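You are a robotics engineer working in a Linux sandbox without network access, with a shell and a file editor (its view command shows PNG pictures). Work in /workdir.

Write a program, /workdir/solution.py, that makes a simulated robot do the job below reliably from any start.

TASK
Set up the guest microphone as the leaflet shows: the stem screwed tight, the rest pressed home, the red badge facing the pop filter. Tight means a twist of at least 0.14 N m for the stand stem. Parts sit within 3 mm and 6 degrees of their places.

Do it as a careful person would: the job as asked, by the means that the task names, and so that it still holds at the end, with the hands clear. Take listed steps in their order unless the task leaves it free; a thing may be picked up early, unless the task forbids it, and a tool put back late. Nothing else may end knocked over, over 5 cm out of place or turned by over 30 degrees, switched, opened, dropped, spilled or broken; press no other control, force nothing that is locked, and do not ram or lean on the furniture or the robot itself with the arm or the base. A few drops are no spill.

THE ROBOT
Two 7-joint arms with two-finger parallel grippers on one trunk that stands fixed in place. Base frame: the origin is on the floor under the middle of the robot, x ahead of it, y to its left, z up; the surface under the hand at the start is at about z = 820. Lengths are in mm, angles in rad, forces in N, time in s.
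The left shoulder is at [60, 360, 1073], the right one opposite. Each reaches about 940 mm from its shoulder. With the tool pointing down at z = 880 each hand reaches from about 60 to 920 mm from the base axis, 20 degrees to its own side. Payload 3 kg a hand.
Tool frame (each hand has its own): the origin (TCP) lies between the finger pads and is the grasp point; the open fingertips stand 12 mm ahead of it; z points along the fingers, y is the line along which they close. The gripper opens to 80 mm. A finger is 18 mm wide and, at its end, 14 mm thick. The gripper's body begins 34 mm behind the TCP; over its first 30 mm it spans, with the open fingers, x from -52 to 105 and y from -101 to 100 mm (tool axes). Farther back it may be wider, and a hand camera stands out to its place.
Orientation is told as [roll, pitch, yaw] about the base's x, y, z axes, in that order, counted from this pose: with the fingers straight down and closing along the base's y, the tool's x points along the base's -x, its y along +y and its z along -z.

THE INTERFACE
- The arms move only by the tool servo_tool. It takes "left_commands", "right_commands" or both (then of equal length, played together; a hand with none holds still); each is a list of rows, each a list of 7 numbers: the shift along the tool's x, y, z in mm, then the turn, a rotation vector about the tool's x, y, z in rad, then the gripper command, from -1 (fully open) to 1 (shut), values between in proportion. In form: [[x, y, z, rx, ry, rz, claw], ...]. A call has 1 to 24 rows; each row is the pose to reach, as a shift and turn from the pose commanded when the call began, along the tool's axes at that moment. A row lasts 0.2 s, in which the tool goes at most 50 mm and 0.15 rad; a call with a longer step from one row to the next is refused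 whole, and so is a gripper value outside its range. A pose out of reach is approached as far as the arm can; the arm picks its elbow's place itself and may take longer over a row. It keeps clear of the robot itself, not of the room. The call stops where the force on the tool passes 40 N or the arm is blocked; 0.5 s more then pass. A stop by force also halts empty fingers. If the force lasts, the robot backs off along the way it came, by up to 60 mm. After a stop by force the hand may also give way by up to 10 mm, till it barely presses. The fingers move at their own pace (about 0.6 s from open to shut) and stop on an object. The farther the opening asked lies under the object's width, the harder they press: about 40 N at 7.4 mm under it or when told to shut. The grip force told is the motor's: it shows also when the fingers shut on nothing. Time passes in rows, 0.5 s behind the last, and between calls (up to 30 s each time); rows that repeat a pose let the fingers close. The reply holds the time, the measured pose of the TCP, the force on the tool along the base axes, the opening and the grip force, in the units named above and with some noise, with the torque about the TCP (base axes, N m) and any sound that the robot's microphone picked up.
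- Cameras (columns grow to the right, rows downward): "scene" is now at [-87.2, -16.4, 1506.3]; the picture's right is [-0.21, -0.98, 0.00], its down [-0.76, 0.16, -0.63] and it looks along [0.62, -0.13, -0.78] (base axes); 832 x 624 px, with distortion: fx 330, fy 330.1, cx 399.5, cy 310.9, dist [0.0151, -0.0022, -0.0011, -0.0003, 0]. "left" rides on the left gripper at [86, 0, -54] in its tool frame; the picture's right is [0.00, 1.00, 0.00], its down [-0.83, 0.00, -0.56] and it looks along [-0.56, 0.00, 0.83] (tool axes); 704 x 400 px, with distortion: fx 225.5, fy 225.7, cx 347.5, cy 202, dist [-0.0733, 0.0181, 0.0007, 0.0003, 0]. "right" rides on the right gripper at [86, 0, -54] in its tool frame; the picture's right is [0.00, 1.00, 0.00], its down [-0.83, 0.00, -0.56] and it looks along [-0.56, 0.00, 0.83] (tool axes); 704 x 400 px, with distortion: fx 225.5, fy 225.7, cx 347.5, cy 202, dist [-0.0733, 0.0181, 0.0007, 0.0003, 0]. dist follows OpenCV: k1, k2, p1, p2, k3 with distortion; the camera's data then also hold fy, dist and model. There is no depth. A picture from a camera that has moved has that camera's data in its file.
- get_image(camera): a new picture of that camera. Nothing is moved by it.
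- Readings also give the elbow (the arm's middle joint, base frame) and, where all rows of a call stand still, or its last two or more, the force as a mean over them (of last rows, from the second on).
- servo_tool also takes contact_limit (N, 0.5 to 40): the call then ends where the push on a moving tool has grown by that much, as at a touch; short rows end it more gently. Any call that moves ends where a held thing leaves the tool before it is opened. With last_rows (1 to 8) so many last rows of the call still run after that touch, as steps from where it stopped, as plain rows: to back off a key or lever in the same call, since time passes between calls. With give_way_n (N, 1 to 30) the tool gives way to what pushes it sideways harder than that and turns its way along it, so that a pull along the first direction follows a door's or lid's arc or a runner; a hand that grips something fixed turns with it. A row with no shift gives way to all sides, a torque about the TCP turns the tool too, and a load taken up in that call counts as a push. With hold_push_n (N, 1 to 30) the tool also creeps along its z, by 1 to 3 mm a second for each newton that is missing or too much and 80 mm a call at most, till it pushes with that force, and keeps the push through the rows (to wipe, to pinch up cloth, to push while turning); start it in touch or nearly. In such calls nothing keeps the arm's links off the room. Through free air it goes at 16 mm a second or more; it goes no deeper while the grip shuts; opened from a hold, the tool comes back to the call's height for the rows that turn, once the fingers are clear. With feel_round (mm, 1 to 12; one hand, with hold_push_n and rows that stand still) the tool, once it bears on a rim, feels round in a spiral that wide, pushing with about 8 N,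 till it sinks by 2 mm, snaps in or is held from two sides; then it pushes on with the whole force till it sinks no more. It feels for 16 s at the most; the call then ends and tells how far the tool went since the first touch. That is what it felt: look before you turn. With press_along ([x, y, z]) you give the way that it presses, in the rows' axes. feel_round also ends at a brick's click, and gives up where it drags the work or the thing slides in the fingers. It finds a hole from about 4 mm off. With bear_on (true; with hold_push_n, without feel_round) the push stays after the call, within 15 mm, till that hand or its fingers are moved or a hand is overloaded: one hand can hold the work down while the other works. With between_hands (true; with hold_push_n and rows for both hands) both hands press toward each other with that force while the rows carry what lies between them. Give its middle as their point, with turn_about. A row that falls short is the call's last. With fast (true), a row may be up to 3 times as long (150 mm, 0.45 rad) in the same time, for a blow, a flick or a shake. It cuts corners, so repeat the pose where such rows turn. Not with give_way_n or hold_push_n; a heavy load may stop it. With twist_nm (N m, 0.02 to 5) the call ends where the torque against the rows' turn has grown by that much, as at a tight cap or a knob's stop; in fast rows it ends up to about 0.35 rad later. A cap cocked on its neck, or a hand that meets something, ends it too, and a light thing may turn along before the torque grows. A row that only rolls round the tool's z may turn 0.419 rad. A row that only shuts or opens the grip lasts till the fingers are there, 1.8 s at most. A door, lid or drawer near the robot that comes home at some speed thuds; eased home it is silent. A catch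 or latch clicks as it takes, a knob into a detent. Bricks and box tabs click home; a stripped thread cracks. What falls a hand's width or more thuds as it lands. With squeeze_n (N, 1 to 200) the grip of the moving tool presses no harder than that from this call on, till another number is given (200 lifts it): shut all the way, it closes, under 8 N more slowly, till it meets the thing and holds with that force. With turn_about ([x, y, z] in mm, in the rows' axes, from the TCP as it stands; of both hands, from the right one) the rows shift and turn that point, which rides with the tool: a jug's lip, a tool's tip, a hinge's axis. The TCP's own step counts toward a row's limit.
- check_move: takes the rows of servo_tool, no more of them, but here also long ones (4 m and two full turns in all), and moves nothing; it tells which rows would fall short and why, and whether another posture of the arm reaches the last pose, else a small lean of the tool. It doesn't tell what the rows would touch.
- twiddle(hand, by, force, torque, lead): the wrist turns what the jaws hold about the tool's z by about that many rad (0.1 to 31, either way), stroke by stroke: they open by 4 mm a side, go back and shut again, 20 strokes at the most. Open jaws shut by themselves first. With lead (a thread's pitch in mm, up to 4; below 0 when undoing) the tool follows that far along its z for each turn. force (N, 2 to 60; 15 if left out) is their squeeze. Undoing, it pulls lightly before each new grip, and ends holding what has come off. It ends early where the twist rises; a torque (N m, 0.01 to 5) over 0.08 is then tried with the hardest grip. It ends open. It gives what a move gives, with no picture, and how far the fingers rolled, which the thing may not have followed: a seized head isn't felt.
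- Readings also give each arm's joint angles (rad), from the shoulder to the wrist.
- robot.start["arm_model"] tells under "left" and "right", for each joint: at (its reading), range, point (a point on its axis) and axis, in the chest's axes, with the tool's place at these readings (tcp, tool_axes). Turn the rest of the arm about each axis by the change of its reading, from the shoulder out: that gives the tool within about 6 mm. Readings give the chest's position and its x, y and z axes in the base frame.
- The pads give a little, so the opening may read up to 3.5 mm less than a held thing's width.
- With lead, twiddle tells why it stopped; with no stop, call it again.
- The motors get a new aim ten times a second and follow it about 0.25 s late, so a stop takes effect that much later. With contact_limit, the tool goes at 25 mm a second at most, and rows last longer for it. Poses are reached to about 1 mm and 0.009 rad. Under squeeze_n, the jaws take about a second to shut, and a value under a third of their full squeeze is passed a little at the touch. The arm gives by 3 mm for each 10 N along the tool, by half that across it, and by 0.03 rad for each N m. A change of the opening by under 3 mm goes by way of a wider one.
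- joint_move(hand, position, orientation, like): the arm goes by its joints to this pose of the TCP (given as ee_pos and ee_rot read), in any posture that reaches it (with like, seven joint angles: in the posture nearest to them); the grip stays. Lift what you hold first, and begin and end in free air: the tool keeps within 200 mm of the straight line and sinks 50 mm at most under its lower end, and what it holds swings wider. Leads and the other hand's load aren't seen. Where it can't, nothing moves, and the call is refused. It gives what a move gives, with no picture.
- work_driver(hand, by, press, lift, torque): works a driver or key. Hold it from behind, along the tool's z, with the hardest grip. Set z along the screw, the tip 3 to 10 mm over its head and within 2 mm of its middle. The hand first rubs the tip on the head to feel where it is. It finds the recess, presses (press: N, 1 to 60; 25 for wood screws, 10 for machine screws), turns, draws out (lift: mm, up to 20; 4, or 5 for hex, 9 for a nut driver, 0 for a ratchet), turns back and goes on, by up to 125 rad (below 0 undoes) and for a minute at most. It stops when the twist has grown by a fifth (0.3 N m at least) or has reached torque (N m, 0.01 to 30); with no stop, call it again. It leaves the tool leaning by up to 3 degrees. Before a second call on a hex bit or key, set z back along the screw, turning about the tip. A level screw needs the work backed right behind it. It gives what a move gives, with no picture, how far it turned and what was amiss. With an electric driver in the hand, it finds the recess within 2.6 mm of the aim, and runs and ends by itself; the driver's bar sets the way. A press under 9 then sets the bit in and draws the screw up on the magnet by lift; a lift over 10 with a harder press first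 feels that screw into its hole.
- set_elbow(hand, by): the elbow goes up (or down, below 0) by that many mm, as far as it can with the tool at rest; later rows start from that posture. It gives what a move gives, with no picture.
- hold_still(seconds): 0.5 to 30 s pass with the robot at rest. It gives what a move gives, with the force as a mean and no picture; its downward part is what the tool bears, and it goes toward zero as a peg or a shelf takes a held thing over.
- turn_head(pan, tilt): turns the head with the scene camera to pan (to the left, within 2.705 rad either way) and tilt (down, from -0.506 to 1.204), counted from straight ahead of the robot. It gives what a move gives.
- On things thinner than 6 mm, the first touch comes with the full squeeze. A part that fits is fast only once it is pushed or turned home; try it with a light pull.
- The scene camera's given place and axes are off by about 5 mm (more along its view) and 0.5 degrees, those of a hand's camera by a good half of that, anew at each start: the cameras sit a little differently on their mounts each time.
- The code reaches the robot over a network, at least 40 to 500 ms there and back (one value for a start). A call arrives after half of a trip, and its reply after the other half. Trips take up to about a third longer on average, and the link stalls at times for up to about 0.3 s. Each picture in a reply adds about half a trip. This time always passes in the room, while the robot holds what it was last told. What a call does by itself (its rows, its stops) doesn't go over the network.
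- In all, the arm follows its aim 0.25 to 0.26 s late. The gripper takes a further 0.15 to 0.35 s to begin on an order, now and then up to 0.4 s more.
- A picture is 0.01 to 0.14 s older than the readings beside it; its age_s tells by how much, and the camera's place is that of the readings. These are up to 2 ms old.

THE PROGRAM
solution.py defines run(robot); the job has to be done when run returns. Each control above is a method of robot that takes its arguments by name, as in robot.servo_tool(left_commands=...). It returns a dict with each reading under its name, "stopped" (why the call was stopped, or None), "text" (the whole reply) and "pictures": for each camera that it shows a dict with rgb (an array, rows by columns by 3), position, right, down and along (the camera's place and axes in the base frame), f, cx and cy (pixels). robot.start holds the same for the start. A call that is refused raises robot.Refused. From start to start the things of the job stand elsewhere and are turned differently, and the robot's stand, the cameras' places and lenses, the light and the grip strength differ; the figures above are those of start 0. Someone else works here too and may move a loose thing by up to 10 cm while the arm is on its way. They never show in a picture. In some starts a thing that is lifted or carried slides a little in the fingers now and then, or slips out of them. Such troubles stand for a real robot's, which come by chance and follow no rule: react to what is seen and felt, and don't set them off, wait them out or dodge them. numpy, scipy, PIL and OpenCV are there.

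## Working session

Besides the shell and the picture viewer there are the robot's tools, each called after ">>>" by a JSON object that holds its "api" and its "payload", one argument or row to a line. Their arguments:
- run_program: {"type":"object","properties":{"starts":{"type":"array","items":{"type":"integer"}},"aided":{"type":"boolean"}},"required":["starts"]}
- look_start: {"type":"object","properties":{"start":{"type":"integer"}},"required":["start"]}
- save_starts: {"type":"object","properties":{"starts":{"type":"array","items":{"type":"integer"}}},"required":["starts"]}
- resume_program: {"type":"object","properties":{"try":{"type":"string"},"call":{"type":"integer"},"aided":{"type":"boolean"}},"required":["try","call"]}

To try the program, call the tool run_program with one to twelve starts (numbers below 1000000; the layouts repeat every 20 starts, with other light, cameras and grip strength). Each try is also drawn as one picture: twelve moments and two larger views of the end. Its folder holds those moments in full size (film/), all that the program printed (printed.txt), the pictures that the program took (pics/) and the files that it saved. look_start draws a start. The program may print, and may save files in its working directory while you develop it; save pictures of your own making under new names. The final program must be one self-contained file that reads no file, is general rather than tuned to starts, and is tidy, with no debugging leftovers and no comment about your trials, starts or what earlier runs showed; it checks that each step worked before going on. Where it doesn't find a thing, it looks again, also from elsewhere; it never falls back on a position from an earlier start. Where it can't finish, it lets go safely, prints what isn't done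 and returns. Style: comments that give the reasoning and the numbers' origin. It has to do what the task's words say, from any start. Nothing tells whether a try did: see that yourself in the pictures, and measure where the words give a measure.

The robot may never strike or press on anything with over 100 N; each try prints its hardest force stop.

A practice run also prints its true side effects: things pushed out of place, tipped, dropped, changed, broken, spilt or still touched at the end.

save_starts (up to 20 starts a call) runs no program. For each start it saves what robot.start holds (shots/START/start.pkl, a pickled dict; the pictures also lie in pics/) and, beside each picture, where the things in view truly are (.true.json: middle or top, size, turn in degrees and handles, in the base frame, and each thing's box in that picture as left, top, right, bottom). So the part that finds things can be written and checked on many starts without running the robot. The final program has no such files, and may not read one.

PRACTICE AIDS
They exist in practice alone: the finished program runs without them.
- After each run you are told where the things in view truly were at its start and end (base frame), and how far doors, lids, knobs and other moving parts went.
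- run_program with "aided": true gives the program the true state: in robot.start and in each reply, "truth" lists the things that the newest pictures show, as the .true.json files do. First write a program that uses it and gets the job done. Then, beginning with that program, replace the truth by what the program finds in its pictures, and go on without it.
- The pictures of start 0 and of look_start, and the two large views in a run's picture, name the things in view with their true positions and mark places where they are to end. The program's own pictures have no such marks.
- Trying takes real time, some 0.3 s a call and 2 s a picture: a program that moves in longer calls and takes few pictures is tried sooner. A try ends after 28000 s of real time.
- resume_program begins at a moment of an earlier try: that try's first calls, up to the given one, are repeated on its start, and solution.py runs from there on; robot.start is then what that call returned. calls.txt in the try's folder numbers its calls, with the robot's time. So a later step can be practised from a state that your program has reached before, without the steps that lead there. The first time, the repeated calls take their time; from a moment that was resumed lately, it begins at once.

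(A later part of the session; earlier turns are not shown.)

>>> {"api": "run_program", "payload": {
  "starts": [58,23,24,25,26,27,29,30,31,32,33,36],
  "aided": true
}}

```text
start 58: the program ran to its end; ended at 601 s after 288 calls; force stops 0; side effects: none; picture: runs/030_start58/film.png
truly, at the start (base frame, mm): guest microphone middle [624.0, -353.0, 884.0], turned 119.0 degrees; stand stem middle [465.0, 20.0, 855.0], turned -86.0 degrees; shock mount middle [631.0, 9.0, 845.0], turned -180.0 degrees; foam hood middle [532.0, -241.0, 851.0], turned 104.0 degrees; pop filter middle [553.0, 107.0, 827.0], turned -83.0 degrees; microphone foot middle [570.0, -115.0, 845.0], turned -90.0 degrees; spray bottle trigger middle [322.0, -595.0, 1045.0], turned to -0.0 degrees (shut 0.0, open 20.0); teaspoon middle [520.0, 270.0, 827.0], turned -5.0 degrees; mug middle [530.0, 370.0, 867.0], turned 180.0 degrees; leaflet middle [797.0, -160.0, 953.0], turned -88.0 degrees; succulent middle [810.0, -180.0, 1374.0], turned -90.0 degrees; spray bottle middle [285.0, -595.0, 955.0], turned 180.0 degrees; water jug middle [730.0, 280.0, 925.0], turned -90.0 degrees; mug middle [415.0, -610.0, 867.0], turned 110.0 degrees
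truly, at the end (base frame, mm): guest microphone middle [570.0, -115.0, 988.0], turned -89.0 degrees; stand stem middle [570.0, -115.0, 882.0], turned -35.0 degrees; shock mount middle [570.0, -115.0, 929.0], turned -155.0 degrees; foam hood middle [570.0, -115.0, 1034.0], turned 85.0 degrees; pop filter middle [514.0, -115.0, 954.0], turned -90.0 degrees; spray bottle trigger middle [322.0, -595.0, 1045.0], turned to -0.0 degrees (shut 0.0, open 20.0); mug middle [530.0, 370.0, 867.0], turned 180.0 degrees; spray bottle middle [285.0, -595.0, 955.0], turned 180.0 degrees; teaspoon middle [520.0, 270.0, 827.0], turned -5.0 degrees; mug middle [415.0, -610.0, 867.0], turned 110.0 degrees; water jug middle [730.0, 280.0, 925.0], turned -90.0 degrees; tumbler middle [280.0, -685.0, 866.0], turned -90.0 degrees; kettle switch middle [664.0, 562.0, 858.0], turned to 0.0 degrees (shut 0.0, open 14.0); microphone foot middle [570.0, -115.0, 845.0], turned -90.0 degrees
truly, parts that move: spray bottle trigger turns from 0 (shut) to 20 (open) degrees: -0 at the start, -0 to -0 on the way, -0 at the end; kettle switch turns from 0 (shut) to 14 (open) degrees: 0 at the start, 0 to 0 on the way, 0 at the end; cards drawer slides from 0 (shut) to 300 (open) mm: 0 at the start, 0 to 0 on the way, 0 at the end; on air switch turns from 0 (shut) to 24 (open) degrees: -0 at the start, -0 to -0 on the way, -0 at the end; cleaning drawer slides from 0 (shut) to 300 (open) mm: 0 at the start, 0 to 0 on the way, 0 at the end; stationery drawer slides from 0 (shut) to 300 (open) mm: 0 at the start, 0 to 0 on the way, 0 at the end
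The microphone is set up.

start 23: the program ran to its end; ended at 561 s after 282 calls; force stops 0; side effects: none; picture: runs/030_start23/film.png
truly, at the start (base frame, mm): guest microphone middle [410.0, -200.0, 884.0], turned 90.0 degrees; stand stem middle [455.0, 51.0, 855.0], turned -125.0 degrees; shock mount middle [555.0, 67.0, 845.0], turned -85.0 degrees; foam hood middle [540.0, -240.0, 851.0], turned 121.0 degrees; pop filter middle [459.0, 175.0, 827.0], turned -86.0 degrees; water jug middle [630.0, 330.0, 925.0], turned -90.0 degrees; teaspoon middle [420.0, 320.0, 827.0], turned -5.0 degrees; mug middle [430.0, 420.0, 867.0], turned 180.0 degrees; tumbler middle [700.0, 200.0, 1368.0], turned -90.0 degrees; spray bottle trigger middle [222.0, -545.0, 1045.0], turned to -0.0 degrees (shut 0.0, open 20.0); succulent middle [710.0, -130.0, 1374.0], turned -90.0 degrees; tumbler middle [700.0, 100.0, 1368.0], turned -90.0 degrees; leaflet middle [702.0, -42.0, 953.0], turned -90.0 degrees; microphone foot middle [470.0, -65.0, 845.0], turned -90.0 degrees; mug middle [730.0, 370.0, 1369.0], turned 140.0 degrees; mug middle [315.0, -560.0, 867.0], turned 110.0 degrees
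truly, at the end (base frame, mm): guest microphone middle [469.0, -64.0, 988.0], turned -90.0 degrees; stand stem middle [470.0, -65.0, 882.0], turned -33.0 degrees; shock mount middle [470.0, -65.0, 929.0], turned -85.0 degrees; foam hood middle [469.0, -64.0, 1034.0], turned 131.0 degrees; pop filter middle [414.0, -65.0, 954.0], turned -91.0 degrees; spray bottle trigger middle [222.0, -545.0, 1045.0], turned to -0.0 degrees (shut 0.0, open 20.0); mug middle [430.0, 420.0, 867.0], turned 180.0 degrees; teaspoon middle [420.0, 320.0, 827.0], turned -5.0 degrees; water jug middle [630.0, 330.0, 925.0], turned -90.0 degrees; spray bottle middle [185.0, -545.0, 955.0], turned 180.0 degrees; mug middle [315.0, -560.0, 867.0], turned 110.0 degrees; script sheet middle [455.0, -620.0, 820.0], its own corners [[369.0, -715.0, 820.0], [515.0, -733.0, 821.0], [541.0, -525.0, 820.0], [394.0, -507.0, 820.0]], 100% lying open; kettle switch middle [564.0, 612.0, 858.0], turned to 0.0 degrees (shut 0.0, open 14.0); mug middle [730.0, 370.0, 1369.0], turned 140.0 degrees; mug middle [685.0, 555.0, 1369.0], turned -110.0 degrees; tumbler middle [700.0, 200.0, 1368.0], turned -90.0 degrees
truly, parts that move: spray bottle trigger turns from 0 (shut) to 20 (open) degrees: -0 at the start, -0 to -0 on the way, -0 at the end; kettle switch turns from 0 (shut) to 14 (open) degrees: 0 at the start, 0 to 0 on the way, 0 at the end; kettle lid turns from 0 (shut) to 82 (open) degrees: -0 at the start, -0 to -0 on the way, -0 at the end; cards drawer slides from 0 (shut) to 300 (open) mm: 0 at the start, 0 to 0 on the way, 0 at the end; on air switch turns from 0 (shut) to 24 (open) degrees: -0 at the start, -0 to -0 on the way, -0 at the end; cleaning drawer slides from 0 (shut) to 300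 (open) mm: 0 at the start, 0 to 0 on the way, 0 at the end; stationery drawer slides from 0 (shut) to 300 (open) mm: 0 at the start, 0 to 0 on the way, 0 at the end
The microphone is set up.

start 24: the program ran to its end; ended at 617 s after 301 calls; force stops 0; side effects: none; picture: runs/030_start24/film.png
truly, at the start (base frame, mm): guest microphone middle [669.0, -214.0, 884.0], turned 99.0 degrees; stand stem middle [552.0, 78.0, 855.0], turned -49.0 degrees; shock mount middle [636.0, 71.0, 845.0], turned 98.0 degrees; foam hood middle [546.0, -193.0, 851.0], turned -27.0 degrees; pop filter middle [598.0, 183.0, 827.0], turned -89.0 degrees; water jug middle [780.0, 330.0, 925.0], turned -90.0 degrees; teaspoon middle [570.0, 320.0, 827.0], turned -5.0 degrees; mug middle [580.0, 420.0, 867.0], turned 180.0 degrees; spray bottle trigger middle [372.0, -545.0, 1045.0], turned to -0.0 degrees (shut 0.0, open 20.0); tumbler middle [850.0, 200.0, 1368.0], turned -90.0 degrees; spray bottle middle [335.0, -545.0, 955.0], turned 180.0 degrees; tumbler middle [850.0, 100.0, 1368.0], turned -90.0 degrees; mug middle [465.0, -560.0, 867.0], turned 110.0 degrees; microphone foot middle [620.0, -65.0, 845.0], turned -90.0 degrees; mug middle [880.0, 370.0, 1369.0], turned 140.0 degrees; kettle base plug middle [958.0, 480.0, 980.0], turned -90.0 degrees
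truly, at the end (base frame, mm): guest microphone middle [619.0, -64.0, 988.0], turned -90.0 degrees; stand stem middle [619.0, -65.0, 882.0], turned 4.0 degrees; shock mount middle [619.0, -65.0, 929.0], turned 69.0 degrees; foam hood middle [619.0, -64.0, 1034.0], turned -41.0 degrees; pop filter middle [563.0, -65.0, 954.0], turned -90.0 degrees; spray bottle trigger middle [372.0, -545.0, 1045.0], turned to -0.0 degrees (shut 0.0, open 20.0); spray bottle middle [335.0, -545.0, 955.0], turned 180.0 degrees; mug middle [465.0, -560.0, 867.0], turned 110.0 degrees; mug middle [580.0, 420.0, 867.0], turned 180.0 degrees; teaspoon middle [570.0, 320.0, 827.0], turned -5.0 degrees; tumbler middle [330.0, -635.0, 866.0], turned -90.0 degrees; coaster middle [455.0, -675.0, 823.0], turned -73.0 degrees
truly, parts that move: spray bottle trigger turns from 0 (shut) to 20 (open) degrees: -0 at the start, -0 to -0 on the way, -0 at the end; cards drawer slides from 0 (shut) to 300 (open) mm: 0 at the start, 0 to 0 on the way, 0 at the end; on air switch turns from 0 (shut) to 24 (open) degrees: -0 at the start, -0 to -0 on the way, -0 at the end; cleaning drawer slides from 0 (shut) to 300 (open) mm: 0 at the start, 0 to 0 on the way, 0 at the end; stationery drawer slides from 0 (shut) to 300 (open) mm: 0 at the start, 0 to 0 on the way, 0 at the end
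The microphone is set up.

start 25: the program ran to its end; ended at 642 s after 281 calls; force stops 0; side effects: none; picture: runs/030_start25/film.png
truly, at the start (base frame, mm): guest microphone middle [424.0, 59.0, 884.0], turned -172.0 degrees; stand stem middle [409.0, -73.0, 855.0], turned 70.0 degrees; shock mount middle [518.0, 66.0, 845.0], turned -102.0 degrees; foam hood middle [569.0, -185.0, 851.0], turned -86.0 degrees; pop filter middle [523.0, 171.0, 827.0], turned -86.0 degrees; water jug middle [680.0, 330.0, 925.0], turned -90.0 degrees; teaspoon middle [470.0, 320.0, 827.0], turned -5.0 degrees; microphone foot middle [520.0, -65.0, 845.0], turned -90.0 degrees; mug middle [480.0, 420.0, 867.0], turned 180.0 degrees; leaflet middle [744.0, 10.0, 953.0], turned -90.0 degrees; tumbler middle [750.0, 200.0, 1368.0], turned -90.0 degrees; tumbler middle [750.0, 100.0, 1368.0], turned -90.0 degrees; succulent middle [760.0, -130.0, 1374.0], turned -90.0 degrees; kettle base plug middle [858.0, 480.0, 980.0], turned -90.0 degrees; mug middle [780.0, 370.0, 1369.0], turned 140.0 degrees; cards drawer middle [513.0, -36.0, 691.0], slid to 0.0 (shut 0.0, open 300.0)
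truly, at the end (base frame, mm): guest microphone middle [520.0, -65.0, 988.0], turned -92.0 degrees; stand stem middle [519.0, -65.0, 882.0], turned 87.0 degrees; shock mount middle [519.0, -65.0, 929.0], turned -62.0 degrees; foam hood middle [520.0, -65.0, 1034.0], turned -76.0 degrees; pop filter middle [463.0, -65.0, 954.0], turned -90.0 degrees; spray bottle trigger middle [272.0, -545.0, 1045.0], turned to -0.0 degrees (shut 0.0, open 20.0); mug middle [480.0, 420.0, 867.0], turned 180.0 degrees; spray bottle middle [235.0, -545.0, 955.0], turned 180.0 degrees; mug middle [365.0, -560.0, 867.0], turned 110.0 degrees; teaspoon middle [470.0, 320.0, 827.0], turned -5.0 degrees; water jug middle [680.0, 330.0, 925.0], turned -90.0 degrees; tumbler middle [230.0, -635.0, 866.0], turned -90.0 degrees; script sheet middle [505.0, -620.0, 820.0], its own corners [[419.0, -715.0, 820.0], [565.0, -733.0, 821.0], [591.0, -525.0, 820.0], [444.0, -507.0, 820.0]], 100% lying open; kettle switch middle [614.0, 612.0, 858.0], turned to 0.0 degrees (shut 0.0, open 14.0); coaster middle [355.0, -675.0, 823.0], turned -73.0 degrees
truly, parts that move: cards drawer slides from 0 (shut) to 300 (open) mm: 0 at the start, 0 to 0 on the way, 0 at the end; kettle switch turns from 0 (shut) to 14 (open) degrees: 0 at the start, 0 to 0 on the way, 0 at the end; spray bottle trigger turns from 0 (shut) to 20 (open) degrees: -0 at the start, -0 to -0 on the way, -0 at the end; kettle lid turns from 0 (shut) to 82 (open) degrees: -0 at the start, -0 to -0 on the way, -0 at the end; on air switch turns from 0 (shut) to 24 (open) degrees: -0 at the start, -0 to -0 on the way, -0 at the end; cleaning drawer slides from 0 (shut) to 300 (open) mm: 0 at the start, 0 to 0 on the way, 0 at the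 end; stationery drawer slides from 0 (shut) to 300 (open) mm: 0 at the start, 0 to 0 on the way, 0 at the end
The microphone is set up.

start 26: the program ran to its end; ended at 583 s after 290 calls; force stops 0; side effects: none; picture: runs/030_start26/film.png
truly, at the start (base frame, mm): guest microphone middle [393.0, -377.0, 884.0], turned 178.0 degrees; stand stem middle [364.0, -184.0, 855.0], turned 52.0 degrees; shock mount middle [526.0, -39.0, 845.0], turned -75.0 degrees; foam hood middle [470.0, -340.0, 851.0], turned 120.0 degrees; pop filter middle [466.0, 68.0, 827.0], turned -95.0 degrees; leaflet middle [699.0, -165.0, 953.0], turned -90.0 degrees; microphone foot middle [470.0, -165.0, 845.0], turned -90.0 degrees; tumbler middle [700.0, 0.0, 1368.0], turned -90.0 degrees; water jug middle [630.0, 230.0, 925.0], turned -90.0 degrees; tumbler middle [700.0, 100.0, 1368.0], turned -90.0 degrees; teaspoon middle [420.0, 220.0, 827.0], turned -5.0 degrees; spray bottle trigger middle [222.0, -645.0, 1045.0], turned to -0.0 degrees (shut 0.0, open 20.0); succulent middle [710.0, -230.0, 1374.0], turned -90.0 degrees; mug middle [430.0, 320.0, 867.0], turned 180.0 degrees; mug middle [315.0, -660.0, 867.0], turned 110.0 degrees; cards drawer middle [463.0, -136.0, 691.0], slid to 0.0 (shut 0.0, open 300.0)
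truly, at the end (base frame, mm): guest microphone middle [469.0, -166.0, 988.0], turned -91.0 degrees; stand stem middle [469.0, -166.0, 882.0], turned 71.0 degrees; shock mount middle [469.0, -166.0, 929.0], turned -105.0 degrees; foam hood middle [469.0, -166.0, 1034.0], turned 110.0 degrees; pop filter middle [413.0, -166.0, 954.0], turned -91.0 degrees; mug middle [430.0, 320.0, 867.0], turned 180.0 degrees; spray bottle trigger middle [222.0, -645.0, 1045.0], turned to -0.0 degrees (shut 0.0, open 20.0); teaspoon middle [420.0, 220.0, 827.0], turned -5.0 degrees; kettle switch middle [563.0, 513.0, 858.0], turned to 0.0 degrees (shut 0.0, open 14.0); water jug middle [630.0, 230.0, 925.0], turned -90.0 degrees; microphone foot middle [469.0, -166.0, 845.0], turned -90.0 degrees; spray bottle middle [185.0, -645.0, 955.0], turned -180.0 degrees; kettle middle [660.0, 537.0, 934.0], turned -90.0 degrees; mug middle [315.0, -660.0, 867.0], turned 110.0 degrees; succulent middle [710.0, -230.0, 1374.0], turned -90.0 degrees; mug middle [730.0, 270.0, 1369.0], turned 140.0 degrees
truly, parts that move: spray bottle trigger turns from 0 (shut) to 20 (open) degrees: -0 at the start, -0 to -0 on the way, -0 at the end; cards drawer slides from 0 (shut) to 300 (open) mm: 0 at the start, 0 to 0 on the way, 0 at the end; kettle lid turns from 0 (shut) to 82 (open) degrees: -0 at the start, -0 to -0 on the way, -0 at the end; kettle switch turns from 0 (shut) to 14 (open) degrees: 0 at the start, 0 to 0 on the way, 0 at the end; on air switch turns from 0 (shut) to 24 (open) degrees: -0 at the start, -0 to -0 on the way, -0 at the end; cleaning drawer slides from 0 (shut) to 300 (open) mm: 0 at the start, 0 to 0 on the way, 0 at the end; stationery drawer slides from 0 (shut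) to 300 (open) mm: 0 at the start, 0 to 0 on the way, 0 at the end
The microphone is set up.

start 27: the program ran to its end; ended at 529 s after 278 calls; force stops 0; side effects: none; picture: runs/030_start27/film.png
truly, at the start (base frame, mm): guest microphone middle [468.0, -194.0, 884.0], turned 22.0 degrees; stand stem middle [507.0, 74.0, 855.0], turned -126.0 degrees; shock mount middle [593.0, 77.0, 845.0], turned 0.0 degrees; foam hood middle [586.0, -209.0, 851.0], turned 26.0 degrees; pop filter middle [505.0, 183.0, 827.0], turned -91.0 degrees; microphone foot middle [520.0, -65.0, 845.0], turned -90.0 degrees; spray bottle trigger middle [272.0, -545.0, 1045.0], turned to -0.0 degrees (shut 0.0, open 20.0); leaflet middle [754.0, -93.0, 953.0], turned -90.0 degrees; tumbler middle [750.0, 100.0, 1368.0], turned -90.0 degrees; tumbler middle [750.0, 200.0, 1368.0], turned -90.0 degrees; teaspoon middle [470.0, 320.0, 827.0], turned -5.0 degrees; water jug middle [680.0, 330.0, 925.0], turned -90.0 degrees; mug middle [365.0, -560.0, 867.0], turned 110.0 degrees; mug middle [480.0, 420.0, 867.0], turned 180.0 degrees; spray bottle middle [235.0, -545.0, 955.0], turned 180.0 degrees; succulent middle [760.0, -130.0, 1374.0], turned -90.0 degrees
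truly, at the end (base frame, mm): guest microphone middle [520.0, -66.0, 988.0], turned -88.0 degrees; stand stem middle [520.0, -65.0, 882.0], turned 93.0 degrees; shock mount middle [520.0, -65.0, 929.0], turned 14.0 degrees; foam hood middle [520.0, -66.0, 1034.0], turned 17.0 degrees; pop filter middle [464.0, -65.0, 954.0], turned -90.0 degrees; spray bottle trigger middle [272.0, -545.0, 1045.0], turned to -0.0 degrees (shut 0.0, open 20.0); mug middle [480.0, 420.0, 867.0], turned 180.0 degrees; spray bottle middle [235.0, -545.0, 955.0], turned 180.0 degrees; mug middle [365.0, -560.0, 867.0], turned 110.0 degrees; teaspoon middle [470.0, 320.0, 827.0], turned -5.0 degrees; water jug middle [680.0, 330.0, 925.0], turned -90.0 degrees; tumbler middle [230.0, -635.0, 866.0], turned -90.0 degrees; script sheet middle [505.0, -620.0, 820.0], its own corners [[419.0, -715.0, 820.0], [565.0, -733.0, 821.0], [591.0, -525.0, 820.0], [444.0, -507.0, 820.0]], 100% lying open; kettle switch middle [614.0, 612.0, 858.0], turned to 0.0 degrees (shut 0.0, open 14.0); coaster middle [355.0, -675.0, 823.0], turned -73.0 degrees
truly, parts that move: spray bottle trigger turns from 0 (shut) to 20 (open) degrees: -0 at the start, -0 to -0 on the way, -0 at the end; cards drawer slides from 0 (shut) to 300 (open) mm: 0 at the start, 0 to 0 on the way, 0 at the end; kettle switch turns from 0 (shut) to 14 (open) degrees: 0 at the start, 0 to 0 on the way, 0 at the end; kettle lid turns from 0 (shut) to 82 (open) degrees: -0 at the start, -0 to -0 on the way, -0 at the end; on air switch turns from 0 (shut) to 24 (open) degrees: -0 at the start, -0 to -0 on the way, -0 at the end; cleaning drawer slides from 0 (shut) to 300 (open) mm: 0 at the start, 0 to 0 on the way, 0 at the end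; stationery drawer slides from 0 (shut) to 300 (open) mm: 0 at the start, 0 to 0 on the way, 0 at the end
The microphone is set up.

start 29: the program ran to its end; ended at 709 s after 351 calls; force stops 0; side effects: none; picture: runs/030_start29/film.png
truly, at the start (base frame, mm): guest microphone middle [504.0, -203.0, 884.0], turned 150.0 degrees; stand stem middle [526.0, 44.0, 855.0], turned 20.0 degrees; shock mount middle [599.0, 65.0, 845.0], turned -91.0 degrees; foam hood middle [610.0, -229.0, 851.0], turned -92.0 degrees; pop filter middle [584.0, 186.0, 827.0], turned -90.0 degrees; teaspoon middle [520.0, 320.0, 827.0], turned -5.0 degrees; mug middle [530.0, 420.0, 867.0], turned 180.0 degrees; water jug middle [730.0, 330.0, 925.0], turned -90.0 degrees; succulent middle [810.0, -130.0, 1374.0], turned -90.0 degrees; leaflet middle [800.0, -102.0, 953.0], turned -89.0 degrees; microphone foot middle [570.0, -65.0, 845.0], turned -90.0 degrees; spray bottle trigger middle [322.0, -545.0, 1045.0], turned to -0.0 degrees (shut 0.0, open 20.0); tumbler middle [800.0, 200.0, 1368.0], turned -90.0 degrees; tumbler middle [800.0, 100.0, 1368.0], turned -90.0 degrees; mug middle [415.0, -560.0, 867.0], turned 110.0 degrees; script sheet middle [555.0, -620.0, 820.0], its own corners [[469.0, -715.0, 820.0], [615.0, -733.0, 821.0], [641.0, -525.0, 820.0], [494.0, -507.0, 820.0]], 100% lying open
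truly, at the end (base frame, mm): guest microphone middle [571.0, -66.0, 988.0], turned -91.0 degrees; stand stem middle [570.0, -66.0, 882.0], turned 96.0 degrees; shock mount middle [570.0, -66.0, 929.0], turned -116.0 degrees; foam hood middle [571.0, -66.0, 1034.0], turned -82.0 degrees; pop filter middle [514.0, -66.0, 954.0], turned -90.0 degrees; spray bottle trigger middle [322.0, -545.0, 1045.0], turned to -0.0 degrees (shut 0.0, open 20.0); spray bottle middle [285.0, -545.0, 955.0], turned 180.0 degrees; mug middle [530.0, 420.0, 867.0], turned 180.0 degrees; mug middle [415.0, -560.0, 867.0], turned 110.0 degrees; teaspoon middle [520.0, 320.0, 827.0], turned -5.0 degrees; tumbler middle [280.0, -635.0, 866.0], turned -90.0 degrees; water jug middle [730.0, 330.0, 925.0], turned -90.0 degrees; coaster middle [405.0, -675.0, 823.0], turned -73.0 degrees; script sheet middle [555.0, -620.0, 820.0], its own corners [[469.0, -715.0, 820.0], [615.0, -733.0, 821.0], [641.0, -525.0, 820.0], [494.0, -507.0, 820.0]], 100% lying open
truly, parts that move: spray bottle trigger turns from 0 (shut) to 20 (open) degrees: -0 at the start, -0 to -0 on the way, -0 at the end; cards drawer slides from 0 (shut) to 300 (open) mm: 0 at the start, 0 to 0 on the way, 0 at the end; on air switch turns from 0 (shut) to 24 (open) degrees: -0 at the start, -0 to -0 on the way, -0 at the end; cleaning drawer slides from 0 (shut) to 300 (open) mm: 0 at the start, 0 to 0 on the way, 0 at the end; stationery drawer slides from 0 (shut) to 300 (open) mm: 0 at the start, 0 to 0 on the way, 0 at the end; kettle switch turns from 0 (shut) to 14 (open) degrees: 0 at the start, 0 to 0 on the way, 0 at the end
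Trying again: the pop filter is not where it was.
The microphone is set up.

start 30: the program ran to its end; ended at 542 s after 284 calls; force stops 0; side effects: none; picture: runs/030_start30/film.png
truly, at the start (base frame, mm): guest microphone middle [394.0, -239.0, 884.0], turned 91.0 degrees; stand stem middle [442.0, 48.0, 855.0], turned -177.0 degrees; shock mount middle [521.0, 59.0, 845.0], turned -100.0 degrees; foam hood middle [506.0, -197.0, 851.0], turned 141.0 degrees; pop filter middle [475.0, 169.0, 827.0], turned -80.0 degrees; water jug middle [630.0, 330.0, 925.0], turned -90.0 degrees; teaspoon middle [420.0, 320.0, 827.0], turned -5.0 degrees; microphone foot middle [470.0, -65.0, 845.0], turned -90.0 degrees; mug middle [430.0, 420.0, 867.0], turned 180.0 degrees; tumbler middle [700.0, 200.0, 1368.0], turned -90.0 degrees; tumbler middle [700.0, 100.0, 1368.0], turned -90.0 degrees; leaflet middle [701.0, -44.0, 953.0], turned -90.0 degrees; mug middle [730.0, 370.0, 1369.0], turned 140.0 degrees; kettle base plug middle [808.0, 480.0, 980.0], turned -90.0 degrees; succulent middle [710.0, -130.0, 1374.0], turned -90.0 degrees; spray bottle trigger middle [222.0, -545.0, 1045.0], turned to -0.0 degrees (shut 0.0, open 20.0)
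truly, at the end (base frame, mm): guest microphone middle [469.0, -65.0, 988.0], turned -90.0 degrees; stand stem middle [470.0, -65.0, 882.0], turned -96.0 degrees; shock mount middle [470.0, -65.0, 929.0], turned -120.0 degrees; foam hood middle [469.0, -65.0, 1034.0], turned 156.0 degrees; pop filter middle [414.0, -65.0, 954.0], turned -90.0 degrees; spray bottle trigger middle [222.0, -545.0, 1045.0], turned to -0.0 degrees (shut 0.0, open 20.0); mug middle [430.0, 420.0, 867.0], turned 180.0 degrees; teaspoon middle [420.0, 320.0, 827.0], turned -5.0 degrees; spray bottle middle [185.0, -545.0, 955.0], turned -180.0 degrees; mug middle [315.0, -560.0, 867.0], turned 110.0 degrees; water jug middle [630.0, 330.0, 925.0], turned -90.0 degrees; script sheet middle [455.0, -620.0, 820.0], its own corners [[369.0, -715.0, 820.0], [516.0, -733.0, 821.0], [541.0, -525.0, 820.0], [394.0, -507.0, 820.0]], 100% lying open; kettle switch middle [563.0, 613.0, 858.0], turned to 0.0 degrees (shut 0.0, open 14.0); mug middle [730.0, 370.0, 1369.0], turned 140.0 degrees; mug middle [685.0, 555.0, 1369.0], turned -110.0 degrees; tumbler middle [700.0, 200.0, 1368.0], turned -90.0 degrees
truly, parts that move: spray bottle trigger turns from 0 (shut) to 20 (open) degrees: -0 at the start, -0 to -0 on the way, -0 at the end; kettle switch turns from 0 (shut) to 14 (open) degrees: 0 at the start, 0 to 0 on the way, 0 at the end; kettle lid turns from 0 (shut) to 82 (open) degrees: -0 at the start, -0 to -0 on the way, -0 at the end; cards drawer slides from 0 (shut) to 300 (open) mm: 0 at the start, 0 to 0 on the way, 0 at the end; on air switch turns from 0 (shut) to 24 (open) degrees: -0 at the start, -0 to -0 on the way, -0 at the end; cleaning drawer slides from 0 (shut) to 300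 (open) mm: 0 at the start, 0 to 0 on the way, 0 at the end; stationery drawer slides from 0 (shut) to 300 (open) mm: 0 at the start, 0 to 0 on the way, 0 at the end
The microphone is set up.

start 31: the program ran to its end; ended at 282 s after 103 calls; force stops 0; side effects: none; picture: runs/030_start31/film.png
truly, at the start (base frame, mm): guest microphone middle [491.0, 76.0, 884.0], turned -47.0 degrees; stand stem middle [414.0, 48.0, 855.0], turned 156.0 degrees; shock mount middle [601.0, 61.0, 845.0], turned -90.0 degrees; foam hood middle [503.0, -249.0, 851.0], turned 41.0 degrees; pop filter middle [495.0, 192.0, 827.0], turned -89.0 degrees; succulent middle [760.0, -130.0, 1374.0], turned -90.0 degrees; on air switch middle [858.0, -415.0, 1120.0], turned to -0.0 degrees (shut 0.0, open 24.0); teaspoon middle [470.0, 320.0, 827.0], turned -5.0 degrees; water jug middle [680.0, 330.0, 925.0], turned -90.0 degrees; mug middle [480.0, 420.0, 867.0], turned 180.0 degrees; tumbler middle [750.0, 200.0, 1368.0], turned -90.0 degrees; tumbler middle [750.0, 100.0, 1368.0], turned -90.0 degrees; leaflet middle [749.0, -65.0, 953.0], turned -90.0 degrees; mug middle [780.0, 370.0, 1369.0], turned 140.0 degrees; microphone foot middle [520.0, -65.0, 845.0], turned -90.0 degrees; spray bottle trigger middle [272.0, -545.0, 1045.0], turned to -0.0 degrees (shut 0.0, open 20.0)
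truly, at the end (base frame, mm): guest microphone middle [491.0, 76.0, 884.0], turned -47.0 degrees; stand stem middle [520.0, -65.0, 882.0], turned -170.0 degrees; shock mount middle [556.0, 108.0, 845.0], turned -91.0 degrees; foam hood middle [503.0, -249.0, 851.0], turned 41.0 degrees; pop filter middle [495.0, 192.0, 827.0], turned -89.0 degrees; leaflet middle [749.0, -65.0, 953.0], turned -90.0 degrees; spray bottle trigger middle [272.0, -545.0, 1045.0], turned to -0.0 degrees (shut 0.0, open 20.0); microphone foot middle [520.0, -65.0, 845.0], turned -90.0 degrees; water jug middle [680.0, 330.0, 925.0], turned -90.0 degrees; spray bottle middle [235.0, -545.0, 955.0], turned -180.0 degrees; cards drawer middle [513.0, -36.0, 691.0], slid to 0.0 (shut 0.0, open 300.0); teaspoon middle [470.0, 320.0, 827.0], turned -5.0 degrees; mug middle [365.0, -560.0, 867.0], turned 110.0 degrees; tumbler middle [750.0, 100.0, 1368.0], turned -90.0 degrees; mug middle [480.0, 420.0, 867.0], turned 180.0 degrees; tumbler middle [230.0, -635.0, 866.0], turned -90.0 degrees
truly, parts that move: on air switch turns from 0 (shut) to 24 (open) degrees: -0 at the start, -0 to -0 on the way, -0 at the end; spray bottle trigger turns from 0 (shut) to 20 (open) degrees: -0 at the start, -0 to -0 on the way, -0 at the end; kettle switch turns from 0 (shut) to 14 (open) degrees: 0 at the start, 0 to 0 on the way, 0 at the end; kettle lid turns from 0 (shut) to 82 (open) degrees: -0 at the start, -0 to -0 on the way, -0 at the end; cards drawer slides from 0 (shut) to 300 (open) mm: 0 at the start, 0 to 0 on the way, 0 at the end; cleaning drawer slides from 0 (shut) to 300 (open) mm: 0 at the start, 0 to 0 on the way, 0 at the end
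Trying again: the shock mount is not where it was.
Trying again: no free way for the left hand.
Trying again: no free way for the left hand.
Trying again: no free way for the left hand.
Trying again: no free way for the left hand.
Trying again: no free way for the left hand.
Trying again: no free way for the left hand.
Trying again: no free way for the left hand.
Trying again: no free way for the left hand.
Trying again: no free way for the left hand.
Trying again: no free way for the left hand.
Trying again: no free way for the left hand.
Stopped: no free way for the left hand.
Not fitted: shock mount, microphone, foam hood, pop filter.

start 32: the program ran to its end; ended at 847 s after 438 calls; force stops 0; side effects: none; picture: runs/030_start32/film.png
truly, at the start (base frame, mm): guest microphone middle [458.0, 19.0, 884.0], turned -66.0 degrees; stand stem middle [412.0, -81.0, 855.0], turned 173.0 degrees; shock mount middle [538.0, 6.0, 845.0], turned -82.0 degrees; foam hood middle [432.0, -309.0, 851.0], turned 171.0 degrees; pop filter middle [523.0, 120.0, 827.0], turned -92.0 degrees; water jug middle [680.0, 280.0, 925.0], turned -90.0 degrees; leaflet middle [722.0, -157.0, 953.0], turned -89.0 degrees; teaspoon middle [470.0, 270.0, 827.0], turned -5.0 degrees; mug middle [480.0, 370.0, 867.0], turned 180.0 degrees; tumbler middle [750.0, 150.0, 1368.0], turned -90.0 degrees; succulent middle [760.0, -180.0, 1374.0], turned -90.0 degrees; microphone foot middle [520.0, -115.0, 845.0], turned -90.0 degrees; tumbler middle [750.0, 50.0, 1368.0], turned -90.0 degrees; mug middle [780.0, 320.0, 1369.0], turned 140.0 degrees; kettle base plug middle [858.0, 430.0, 980.0], turned -90.0 degrees; kettle switch middle [614.0, 562.0, 858.0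], turned to 0.0 degrees (shut 0.0, open 14.0)
truly, at the end (base frame, mm): guest microphone middle [520.0, -115.0, 988.0], turned -90.0 degrees; stand stem middle [520.0, -116.0, 882.0], turned -157.0 degrees; shock mount middle [520.0, -116.0, 929.0], turned 97.0 degrees; foam hood middle [520.0, -115.0, 1034.0], turned 158.0 degrees; pop filter middle [464.0, -115.0, 954.0], turned -91.0 degrees; spray bottle trigger middle [272.0, -595.0, 1045.0], turned to -0.0 degrees (shut 0.0, open 20.0); mug middle [480.0, 370.0, 867.0], turned 180.0 degrees; spray bottle middle [235.0, -595.0, 955.0], turned 180.0 degrees; teaspoon middle [470.0, 270.0, 827.0], turned -5.0 degrees; mug middle [365.0, -610.0, 867.0], turned 110.0 degrees; water jug middle [680.0, 280.0, 925.0], turned -90.0 degrees; kettle switch middle [614.0, 562.0, 858.0], turned to 0.0 degrees (shut 0.0, open 14.0); microphone foot middle [520.0, -116.0, 845.0], turned -90.0 degrees; mug middle [735.0, 505.0, 1369.0], turned -110.0 degrees; tumbler middle [230.0, -685.0, 866.0], turned -90.0 degrees
truly, parts that move: kettle switch turns from 0 (shut) to 14 (open) degrees: 0 at the start, 0 to 0 on the way, 0 at the end; kettle lid turns from 0 (shut) to 82 (open) degrees: -0 at the start, -0 to -0 on the way, -0 at the end; spray bottle trigger turns from 0 (shut) to 20 (open) degrees: -0 at the start, -0 to -0 on the way, -0 at the end; cards drawer slides from 0 (shut) to 300 (open) mm: 0 at the start, 0 to 0 on the way, 0 at the end; on air switch turns from 0 (shut) to 24 (open) degrees: -0 at the start, -0 to -0 on the way, -0 at the end; cleaning drawer slides from 0 (shut) to 300 (open) mm: 0 at the start, 0 to 0 on the way, 0 at the end; stationery drawer slides from 0 (shut) to 300 (open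) mm: 0 at the start, 0 to 0 on the way, 0 at the end
Trying again: the microphone has shifted in the fingers.
Trying again: the pop filter is not where it was.
The microphone is set up.

start 33: the program ran to its end; ended at 588 s after 301 calls; force stops 0; side effects: none; picture: runs/030_start33/film.png
truly, at the start (base frame, mm): guest microphone middle [675.0, -293.0, 884.0], turned -105.0 degrees; stand stem middle [617.0, -180.0, 855.0], turned 144.0 degrees; shock mount middle [652.0, 77.0, 845.0], turned 94.0 degrees; foam hood middle [696.0, -211.0, 851.0], turned -99.0 degrees; pop filter middle [616.0, 178.0, 827.0], turned -90.0 degrees; spray bottle trigger middle [372.0, -545.0, 1045.0], turned to -0.0 degrees (shut 0.0, open 20.0); mug middle [465.0, -560.0, 867.0], turned 110.0 degrees; microphone foot middle [620.0, -65.0, 845.0], turned -90.0 degrees; tumbler middle [850.0, 100.0, 1368.0], turned -90.0 degrees; teaspoon middle [570.0, 320.0, 827.0], turned -5.0 degrees; spray bottle middle [335.0, -545.0, 955.0], turned -180.0 degrees; tumbler middle [850.0, 200.0, 1368.0], turned -90.0 degrees; succulent middle [860.0, -130.0, 1374.0], turned -90.0 degrees; script sheet middle [605.0, -620.0, 820.0], its own corners [[519.0, -715.0, 820.0], [666.0, -733.0, 821.0], [691.0, -525.0, 820.0], [544.0, -507.0, 820.0]], 100% lying open; water jug middle [780.0, 330.0, 925.0], turned -90.0 degrees; mug middle [580.0, 420.0, 867.0], turned 180.0 degrees
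truly, at the end (base frame, mm): guest microphone middle [620.0, -65.0, 988.0], turned -91.0 degrees; stand stem middle [620.0, -65.0, 882.0], turned -132.0 degrees; shock mount middle [620.0, -65.0, 929.0], turned 69.0 degrees; foam hood middle [620.0, -65.0, 1034.0], turned -150.0 degrees; pop filter middle [564.0, -65.0, 954.0], turned -91.0 degrees; spray bottle trigger middle [372.0, -545.0, 1045.0], turned to -0.0 degrees (shut 0.0, open 20.0); spray bottle middle [335.0, -545.0, 955.0], turned -180.0 degrees; mug middle [465.0, -560.0, 867.0], turned 110.0 degrees; mug middle [580.0, 420.0, 867.0], turned 180.0 degrees; teaspoon middle [570.0, 320.0, 827.0], turned -5.0 degrees; tumbler middle [330.0, -635.0, 866.0], turned -90.0 degrees; coaster middle [455.0, -675.0, 823.0], turned -73.0 degrees
truly, parts that move: spray bottle trigger turns from 0 (shut) to 20 (open) degrees: -0 at the start, -0 to -0 on the way, -0 at the end; cards drawer slides from 0 (shut) to 300 (open) mm: 0 at the start, 0 to 0 on the way, 0 at the end; on air switch turns from 0 (shut) to 24 (open) degrees: -0 at the start, -0 to -0 on the way, -0 at the end; cleaning drawer slides from 0 (shut) to 300 (open) mm: 0 at the start, 0 to 0 on the way, 0 at the end; stationery drawer slides from 0 (shut) to 300 (open) mm: 0 at the start, 0 to 0 on the way, 0 at the end
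Trying again: the foam hood is not where it was.
The microphone is set up.

start 36: the program ran to its end; ended at 519 s after 288 calls; force stops 0; side effects: none; picture: runs/030_start36/film.png
truly, at the start (base frame, mm): guest microphone middle [474.0, -197.0, 884.0], turned -165.0 degrees; stand stem middle [366.0, -127.0, 855.0], turned 56.0 degrees; shock mount middle [480.0, 75.0, 845.0], turned -85.0 degrees; foam hood middle [530.0, -286.0, 851.0], turned 25.0 degrees; pop filter middle [481.0, 168.0, 827.0], turned -88.0 degrees; water jug middle [630.0, 330.0, 925.0], turned -90.0 degrees; teaspoon middle [420.0, 320.0, 827.0], turned -5.0 degrees; leaflet middle [699.0, -65.0, 953.0], turned -90.0 degrees; tumbler middle [700.0, 200.0, 1368.0], turned -90.0 degrees; microphone foot middle [470.0, -65.0, 845.0], turned -90.0 degrees; tumbler middle [700.0, 100.0, 1368.0], turned -90.0 degrees; mug middle [430.0, 420.0, 867.0], turned 180.0 degrees; succulent middle [710.0, -130.0, 1374.0], turned -90.0 degrees; spray bottle trigger middle [222.0, -545.0, 1045.0], turned to -0.0 degrees (shut 0.0, open 20.0); mug middle [315.0, -560.0, 867.0], turned 110.0 degrees; script sheet middle [455.0, -620.0, 820.0], its own corners [[369.0, -715.0, 820.0], [516.0, -733.0, 821.0], [541.0, -525.0, 820.0], [394.0, -507.0, 820.0]], 100% lying open
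truly, at the end (base frame, mm): guest microphone middle [470.0, -65.0, 988.0], turned -92.0 degrees; stand stem middle [469.0, -65.0, 882.0], turned 117.0 degrees; shock mount middle [469.0, -65.0, 929.0], turned -95.0 degrees; foam hood middle [470.0, -65.0, 1034.0], turned 15.0 degrees; pop filter middle [413.0, -65.0, 954.0], turned -91.0 degrees; spray bottle trigger middle [222.0, -545.0, 1045.0], turned to -0.0 degrees (shut 0.0, open 20.0); mug middle [430.0, 420.0, 867.0], turned 180.0 degrees; teaspoon middle [420.0, 320.0, 827.0], turned -5.0 degrees; water jug middle [630.0, 330.0, 925.0], turned -90.0 degrees; spray bottle middle [185.0, -545.0, 955.0], turned -180.0 degrees; mug middle [315.0, -560.0, 867.0], turned 110.0 degrees; script sheet middle [455.0, -620.0, 820.0], its own corners [[369.0, -715.0, 820.0], [516.0, -733.0, 821.0], [541.0, -525.0, 820.0], [394.0, -507.0, 820.0]], 100% lying open; kettle switch middle [563.0, 613.0, 858.0], turned to 0.0 degrees (shut 0.0, open 14.0); mug middle [730.0, 370.0, 1369.0], turned 140.0 degrees; mug middle [685.0, 555.0, 1369.0], turned -110.0 degrees; tumbler middle [700.0, 200.0, 1368.0], turned -90.0 degrees
truly, parts that move: spray bottle trigger turns from 0 (shut) to 20 (open) degrees: -0 at the start, -0 to -0 on the way, -0 at the end; kettle switch turns from 0 (shut) to 14 (open) degrees: 0 at the start, 0 to 0 on the way, 0 at the end; kettle lid turns from 0 (shut) to 82 (open) degrees: -0 at the start, -0 to -0 on the way, -0 at the end; cards drawer slides from 0 (shut) to 300 (open) mm: 0 at the start, 0 to 0 on the way, 0 at the end; on air switch turns from 0 (shut) to 24 (open) degrees: -0 at the start, -0 to -0 on the way, -0 at the end; cleaning drawer slides from 0 (shut) to 300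 (open) mm: 0 at the start, 0 to 0 on the way, 0 at the end; stationery drawer slides from 0 (shut) to 300 (open) mm: 0 at the start, 0 to 0 on the way, 0 at the end
The microphone is set up.
```

```bash
cd /workdir; sed -n 28,50p runs/030_start31/trace.txt | cut -c1-210; tail -8 runs/030_start31/all.txt | cut -c1-200; echo; grep -n -B8 -A28 "has shifted" runs/030_start32/trace.txt | cut -c1-200
```

```text
 266.1  survey  #97 L21 edges -152 132 cams [ 83.5  -0.  -49.5] [ 87.3   0.7 -55.8]
          foot at [519.6 -65.2 845.1] tilt 0.0 spin -179.6 T[520 -65 845] y-90 t0
          shock mount at [600.5  61.1 845. ] tilt 0.0 spin -0.0 T[601 61 845] y-90 t0
          microphone at [490.5  76.  883.8] tilt 0.0 spin -0.0 T[491 76 884] y-47 t0
          foam hood at [ 503.  -249.7  851.1] tilt 0.0 spin 0.0 T[503 -249 851] y41 t0
          pop filter at [495.  192.5 827. ] tilt 90.0 spin -151.0 T[495 192 827] y-89 t90
 279.1    TROUBLE the shock mount is not where it was | shock mount T[556 108 845] y-91 t0
 282.2  let_go #103 L22 
 282.2   TROUBLE no free way for the left hand | 
 282.2  let_go #103 L22 
 282.2   TROUBLE no free way for the left hand | 
 282.2  let_go #103 L22 
 282.2   TROUBLE no free way for the left hand | 
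 282.2  let_go #103 L22 
 282.2   TROUBLE no free way for the left hand | 
 282.2  let_go #103 L22 
 282.2   TROUBLE no free way for the left hand | 
 282.2  let_go #103 L22 
 282.2   TROUBLE no free way for the left hand | 
 282.2  let_go #103 L22 
 282.2   TROUBLE no free way for the left hand | 
 282.2  let_go #103 L22 
 282.2   TROUBLE no free way for the left hand | 
 260.3 #92 servo_tool right  [471.0, -265.7, 1090.3] [-0. -0. 58.] [ 0.5 -0.4 -0.2  2.4 -0.1  1.1 -0.7] [23.0, -396.5, 1396.8] 79.7 0.1 [-0.1, 0.4, 0.3] 
 262.9 #94 servo_tool right  [404.9, -95.7, 1069.9] [ -0.   0. -15.] [ 0.4 -0.3  0.2  2.4  0.1  1.   0.8] [20.3, -354.7, 1396.7] 79.7 0.1 [0.2, -0.1, 0.3] 
 266.1 #96 servo_tool right  [510.4, -184.1, 1000.5] [ 0.  0. 81.] [ 0.4 -0.1 -0.1  2.4 -0.   0.9 -1. ] [108.8, -344.4, 1394.0] 79.7 0.0 [0.1, 0.5, -0.2] 
 271.4 #98 servo_tool left  [377.0, 380.1, 1139.2] [ 0. -0.  0.] [-0.2 -0.8  0.1  2.6  0.1  1.3 -0.2] [-99.2, 303.2, 1352.8] 80.0 0.1 [0.6, 0.2, 0.0] 
 274.2 #99 servo_tool right  [378.9, -379.9, 1138.9] [ 1. -0. -0.] [ 0.1 -0.8 -0.1  2.6 -0.1  1.3  0. ] [-104.8, -379.0, 1353.9] 79.7 0.0 [-0.2, 0.0, -1.1] 
 279.1 #100 servo_tool left  [621.7, 61.4, 911.9] [ 0. 20.  0.] [ 0.1  0.7  0.5  1.5 -0.1  1.3  0.6] [313.4, 307.5, 1271.8] 80.0 0.0 [0.7, 0.2, -0.6] 
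 280.8 #102 servo_tool left  [621.7, 61.4, 911.8] [ 0. 20.  0.] [ 0.1  0.7  0.5  1.5 -0.1  1.3  0.6] [315.0, 306.9, 1273.2] 80.0 0.0 [0.7, -0.1, 0.1] 
 282.2 #103 servo_tool left  [646.4, 61.6, 977.1] [ 0. 20.  0.] [ 0.1  0.7  0.5  1.4 -0.1  1.5  0.5] [313.5, 300.1, 1270.1] 80.0 0.0 [-0.6, -0.2, -0.4] 

47-          microphone at [457.8  18.5 883.9] tilt 0.0 spin 0.0 T[458 19 884] y-66 t0
48-          foam hood at [ 430.8 -309.7  851.1] tilt 0.0 spin -0.0 T[432 -309 851] y171 t0
49-          pop filter at [523.7 119.5 827. ] tilt 90.0 spin -160.1 T[523 120 827] y-92 t90
50- 367.9   track microphone  #158 L34 microphone at [458.5  17.8 883.8] tilt 0.0 spin 0.0 T[458 19 884] y-66 t0 sup 0.83 pres 0.82
51- 372.1   track microphone  #161 L35 microphone at [458.4  18.4 883.8] tilt 0.0 spin -147.5 T[458 19 884] y-66 t0 sup 0.60 pres 0.97
52- 378.6   track microphone  #166 L36 microphone at [458.6  18.2 883.9] tilt 0.0 spin -147.6 T[458 19 884] y-66 t0 sup 0.73 pres 0.82
53- 380.7  pick microphone #167 L36 True right yaw 26 pitch 90 w 36.0 g 40 clear 20
54- 384.8  carry right #170 L36 
55: 384.8   TROUBLE the microphone has shifted in the fingers | microphone T[501 -114 1012] y-108 t21
56- 399.4   #174 servo_t r contact=4 [459.0, 17.5, 944.7] y26 w 34.8 | stopped in row 6 (right hand): touch
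57- 402.4  let_go #176 L37 
58- 408.8   #180 set_elb r by=300 [381.3, -380.8, 1140.6] y0 w 58.3 | right hand out of reach, approached as far as the arm can: row 1
59- 423.7   #189 set_elb l by=300 [377.2, 380.4, 1138.8] y0 w 79.8 | left hand out of reach, approached as far as the arm can: row 1
60- 432.6  survey  #195 L43 edges -152 104 cams [ 85.1   1.2 -50.1] [ 85.5  -2.7 -58. ]
61-          foot at [ 519.4 -116.   845.2] tilt 0.0 spin 179.9 T[520 -116 845] y-90 t0
62-          microphone at [489.   39.2 842.1] tilt 87.9 spin 119.2 T[489 39 841] y-61 t87
63-          foam hood at [ 431.1 -309.2  851.2] tilt 0.0 spin -0.0 T[432 -309 851] y171 t0
64-          pop filter at [523.6 119.5 827. ] tilt 90.0 spin -158.4 T[523 120 827] y-92 t90
65- 450.0   track microphone  #199 L44 microphone at [488.7  39.3 842.1] tilt 87.9 spin 119.2 T[489 39 841] y-61 t87 sup 0.57 pres 0.81
66- 456.7   track microphone  #204 L45 microphone at [488.3  39.5 841.9] tilt 87.9 spin 119.5 T[489 39 841] y-61 t87 sup 0.67 pres 0.75
67- 459.8  pick microphone #206 L45 MAKESHIFT left yaw -150 pitch 10 w 35.2 g 40 clear 23
68- 470.0   #211 set_elb l by=300 [426.9, 26.3, 895.4] y-164 w 35.2 | left hand out of reach, approached as far as the arm can: row 1
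69- 472.6   #212 servo_t l contact=3 [427.1, 23.3, 874.0] y-162 w 34.9 | stopped in row 9 (left hand): touch
70- 474.9  put_down left #214 L45 [365.1   5.2 883.3]
71- 511.3  survey  #234 L51 edges -152 104 cams [ 85.1   1.2 -50.1] [ 85.5  -2.7 -58. ]
72-          foot at [ 519.6 -115.6  845.1] tilt 0.0 spin 179.8 T[520 -116 845] y-90 t0
73-          microphone at [427.7  23.4 884.7] tilt 0.1 spin 107.4 T[428 23 884] y-85 t0
74-          foam hood at [ 431.5 -309.4  851.2] tilt 0.0 spin -0.0 T[432 -309 851] y171 t0
75-          pop filter at [523.8 119.6 827.1] tilt 90.0 spin -151.9 T[523 120 827] y-92 t90
76- 517.6   track microphone  #236 L52 microphone at [428.2  21.5 884.6] tilt 0.1 spin 107.8 T[428 23 884] y-85 t0 sup 0.77 pres 0.92
77- 521.9   track microphone  #238 L53 microphone at [427.7  23.1 884.6] tilt 0.1 spin 107.7 T[428 23 884] y-85 t0 sup 0.70 pres 0.64
78- 525.6   track microphone  #241 L54 microphone at [426.6  23.3 884.6] tilt 0.1 spin -176.5 T[428 23 884] y-85 t0 sup 0.63 pres 0.85
79- 531.2   track microphone  #245 L55 microphone at [427.6  23.3 884.6] tilt 0.1 spin -176.5 T[428 23 884] y-85 t0 sup 0.79 pres 0.74
80- 535.1  pick microphone #248 L55 True right yaw 3 pitch 90 w 35.7 g 40 clear 38
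81- 539.1  carry right #251 L55 
82- 539.1  measure_held right #252 L56 off [-0.1 -0.4 50.4] tilt 0.4 spin 1.2 in hand [-0.1 -0.3  0.3] microphone at [ 519.3 -115.4 1038.2] tilt 0.4 spin -179.0 T[519 -115 1038] y-89 t0
83- 542.5  measure_held right #256 L57 off [ 0.5  0.5 35.6] tilt 0.4 spin -0.2 in hand [-0.4 -0.2  0.5] microphone at [ 518.9 -115.7 1023.4] tilt 0.4 spin 179.6 T[519 -115 1023] y-90 t0
```

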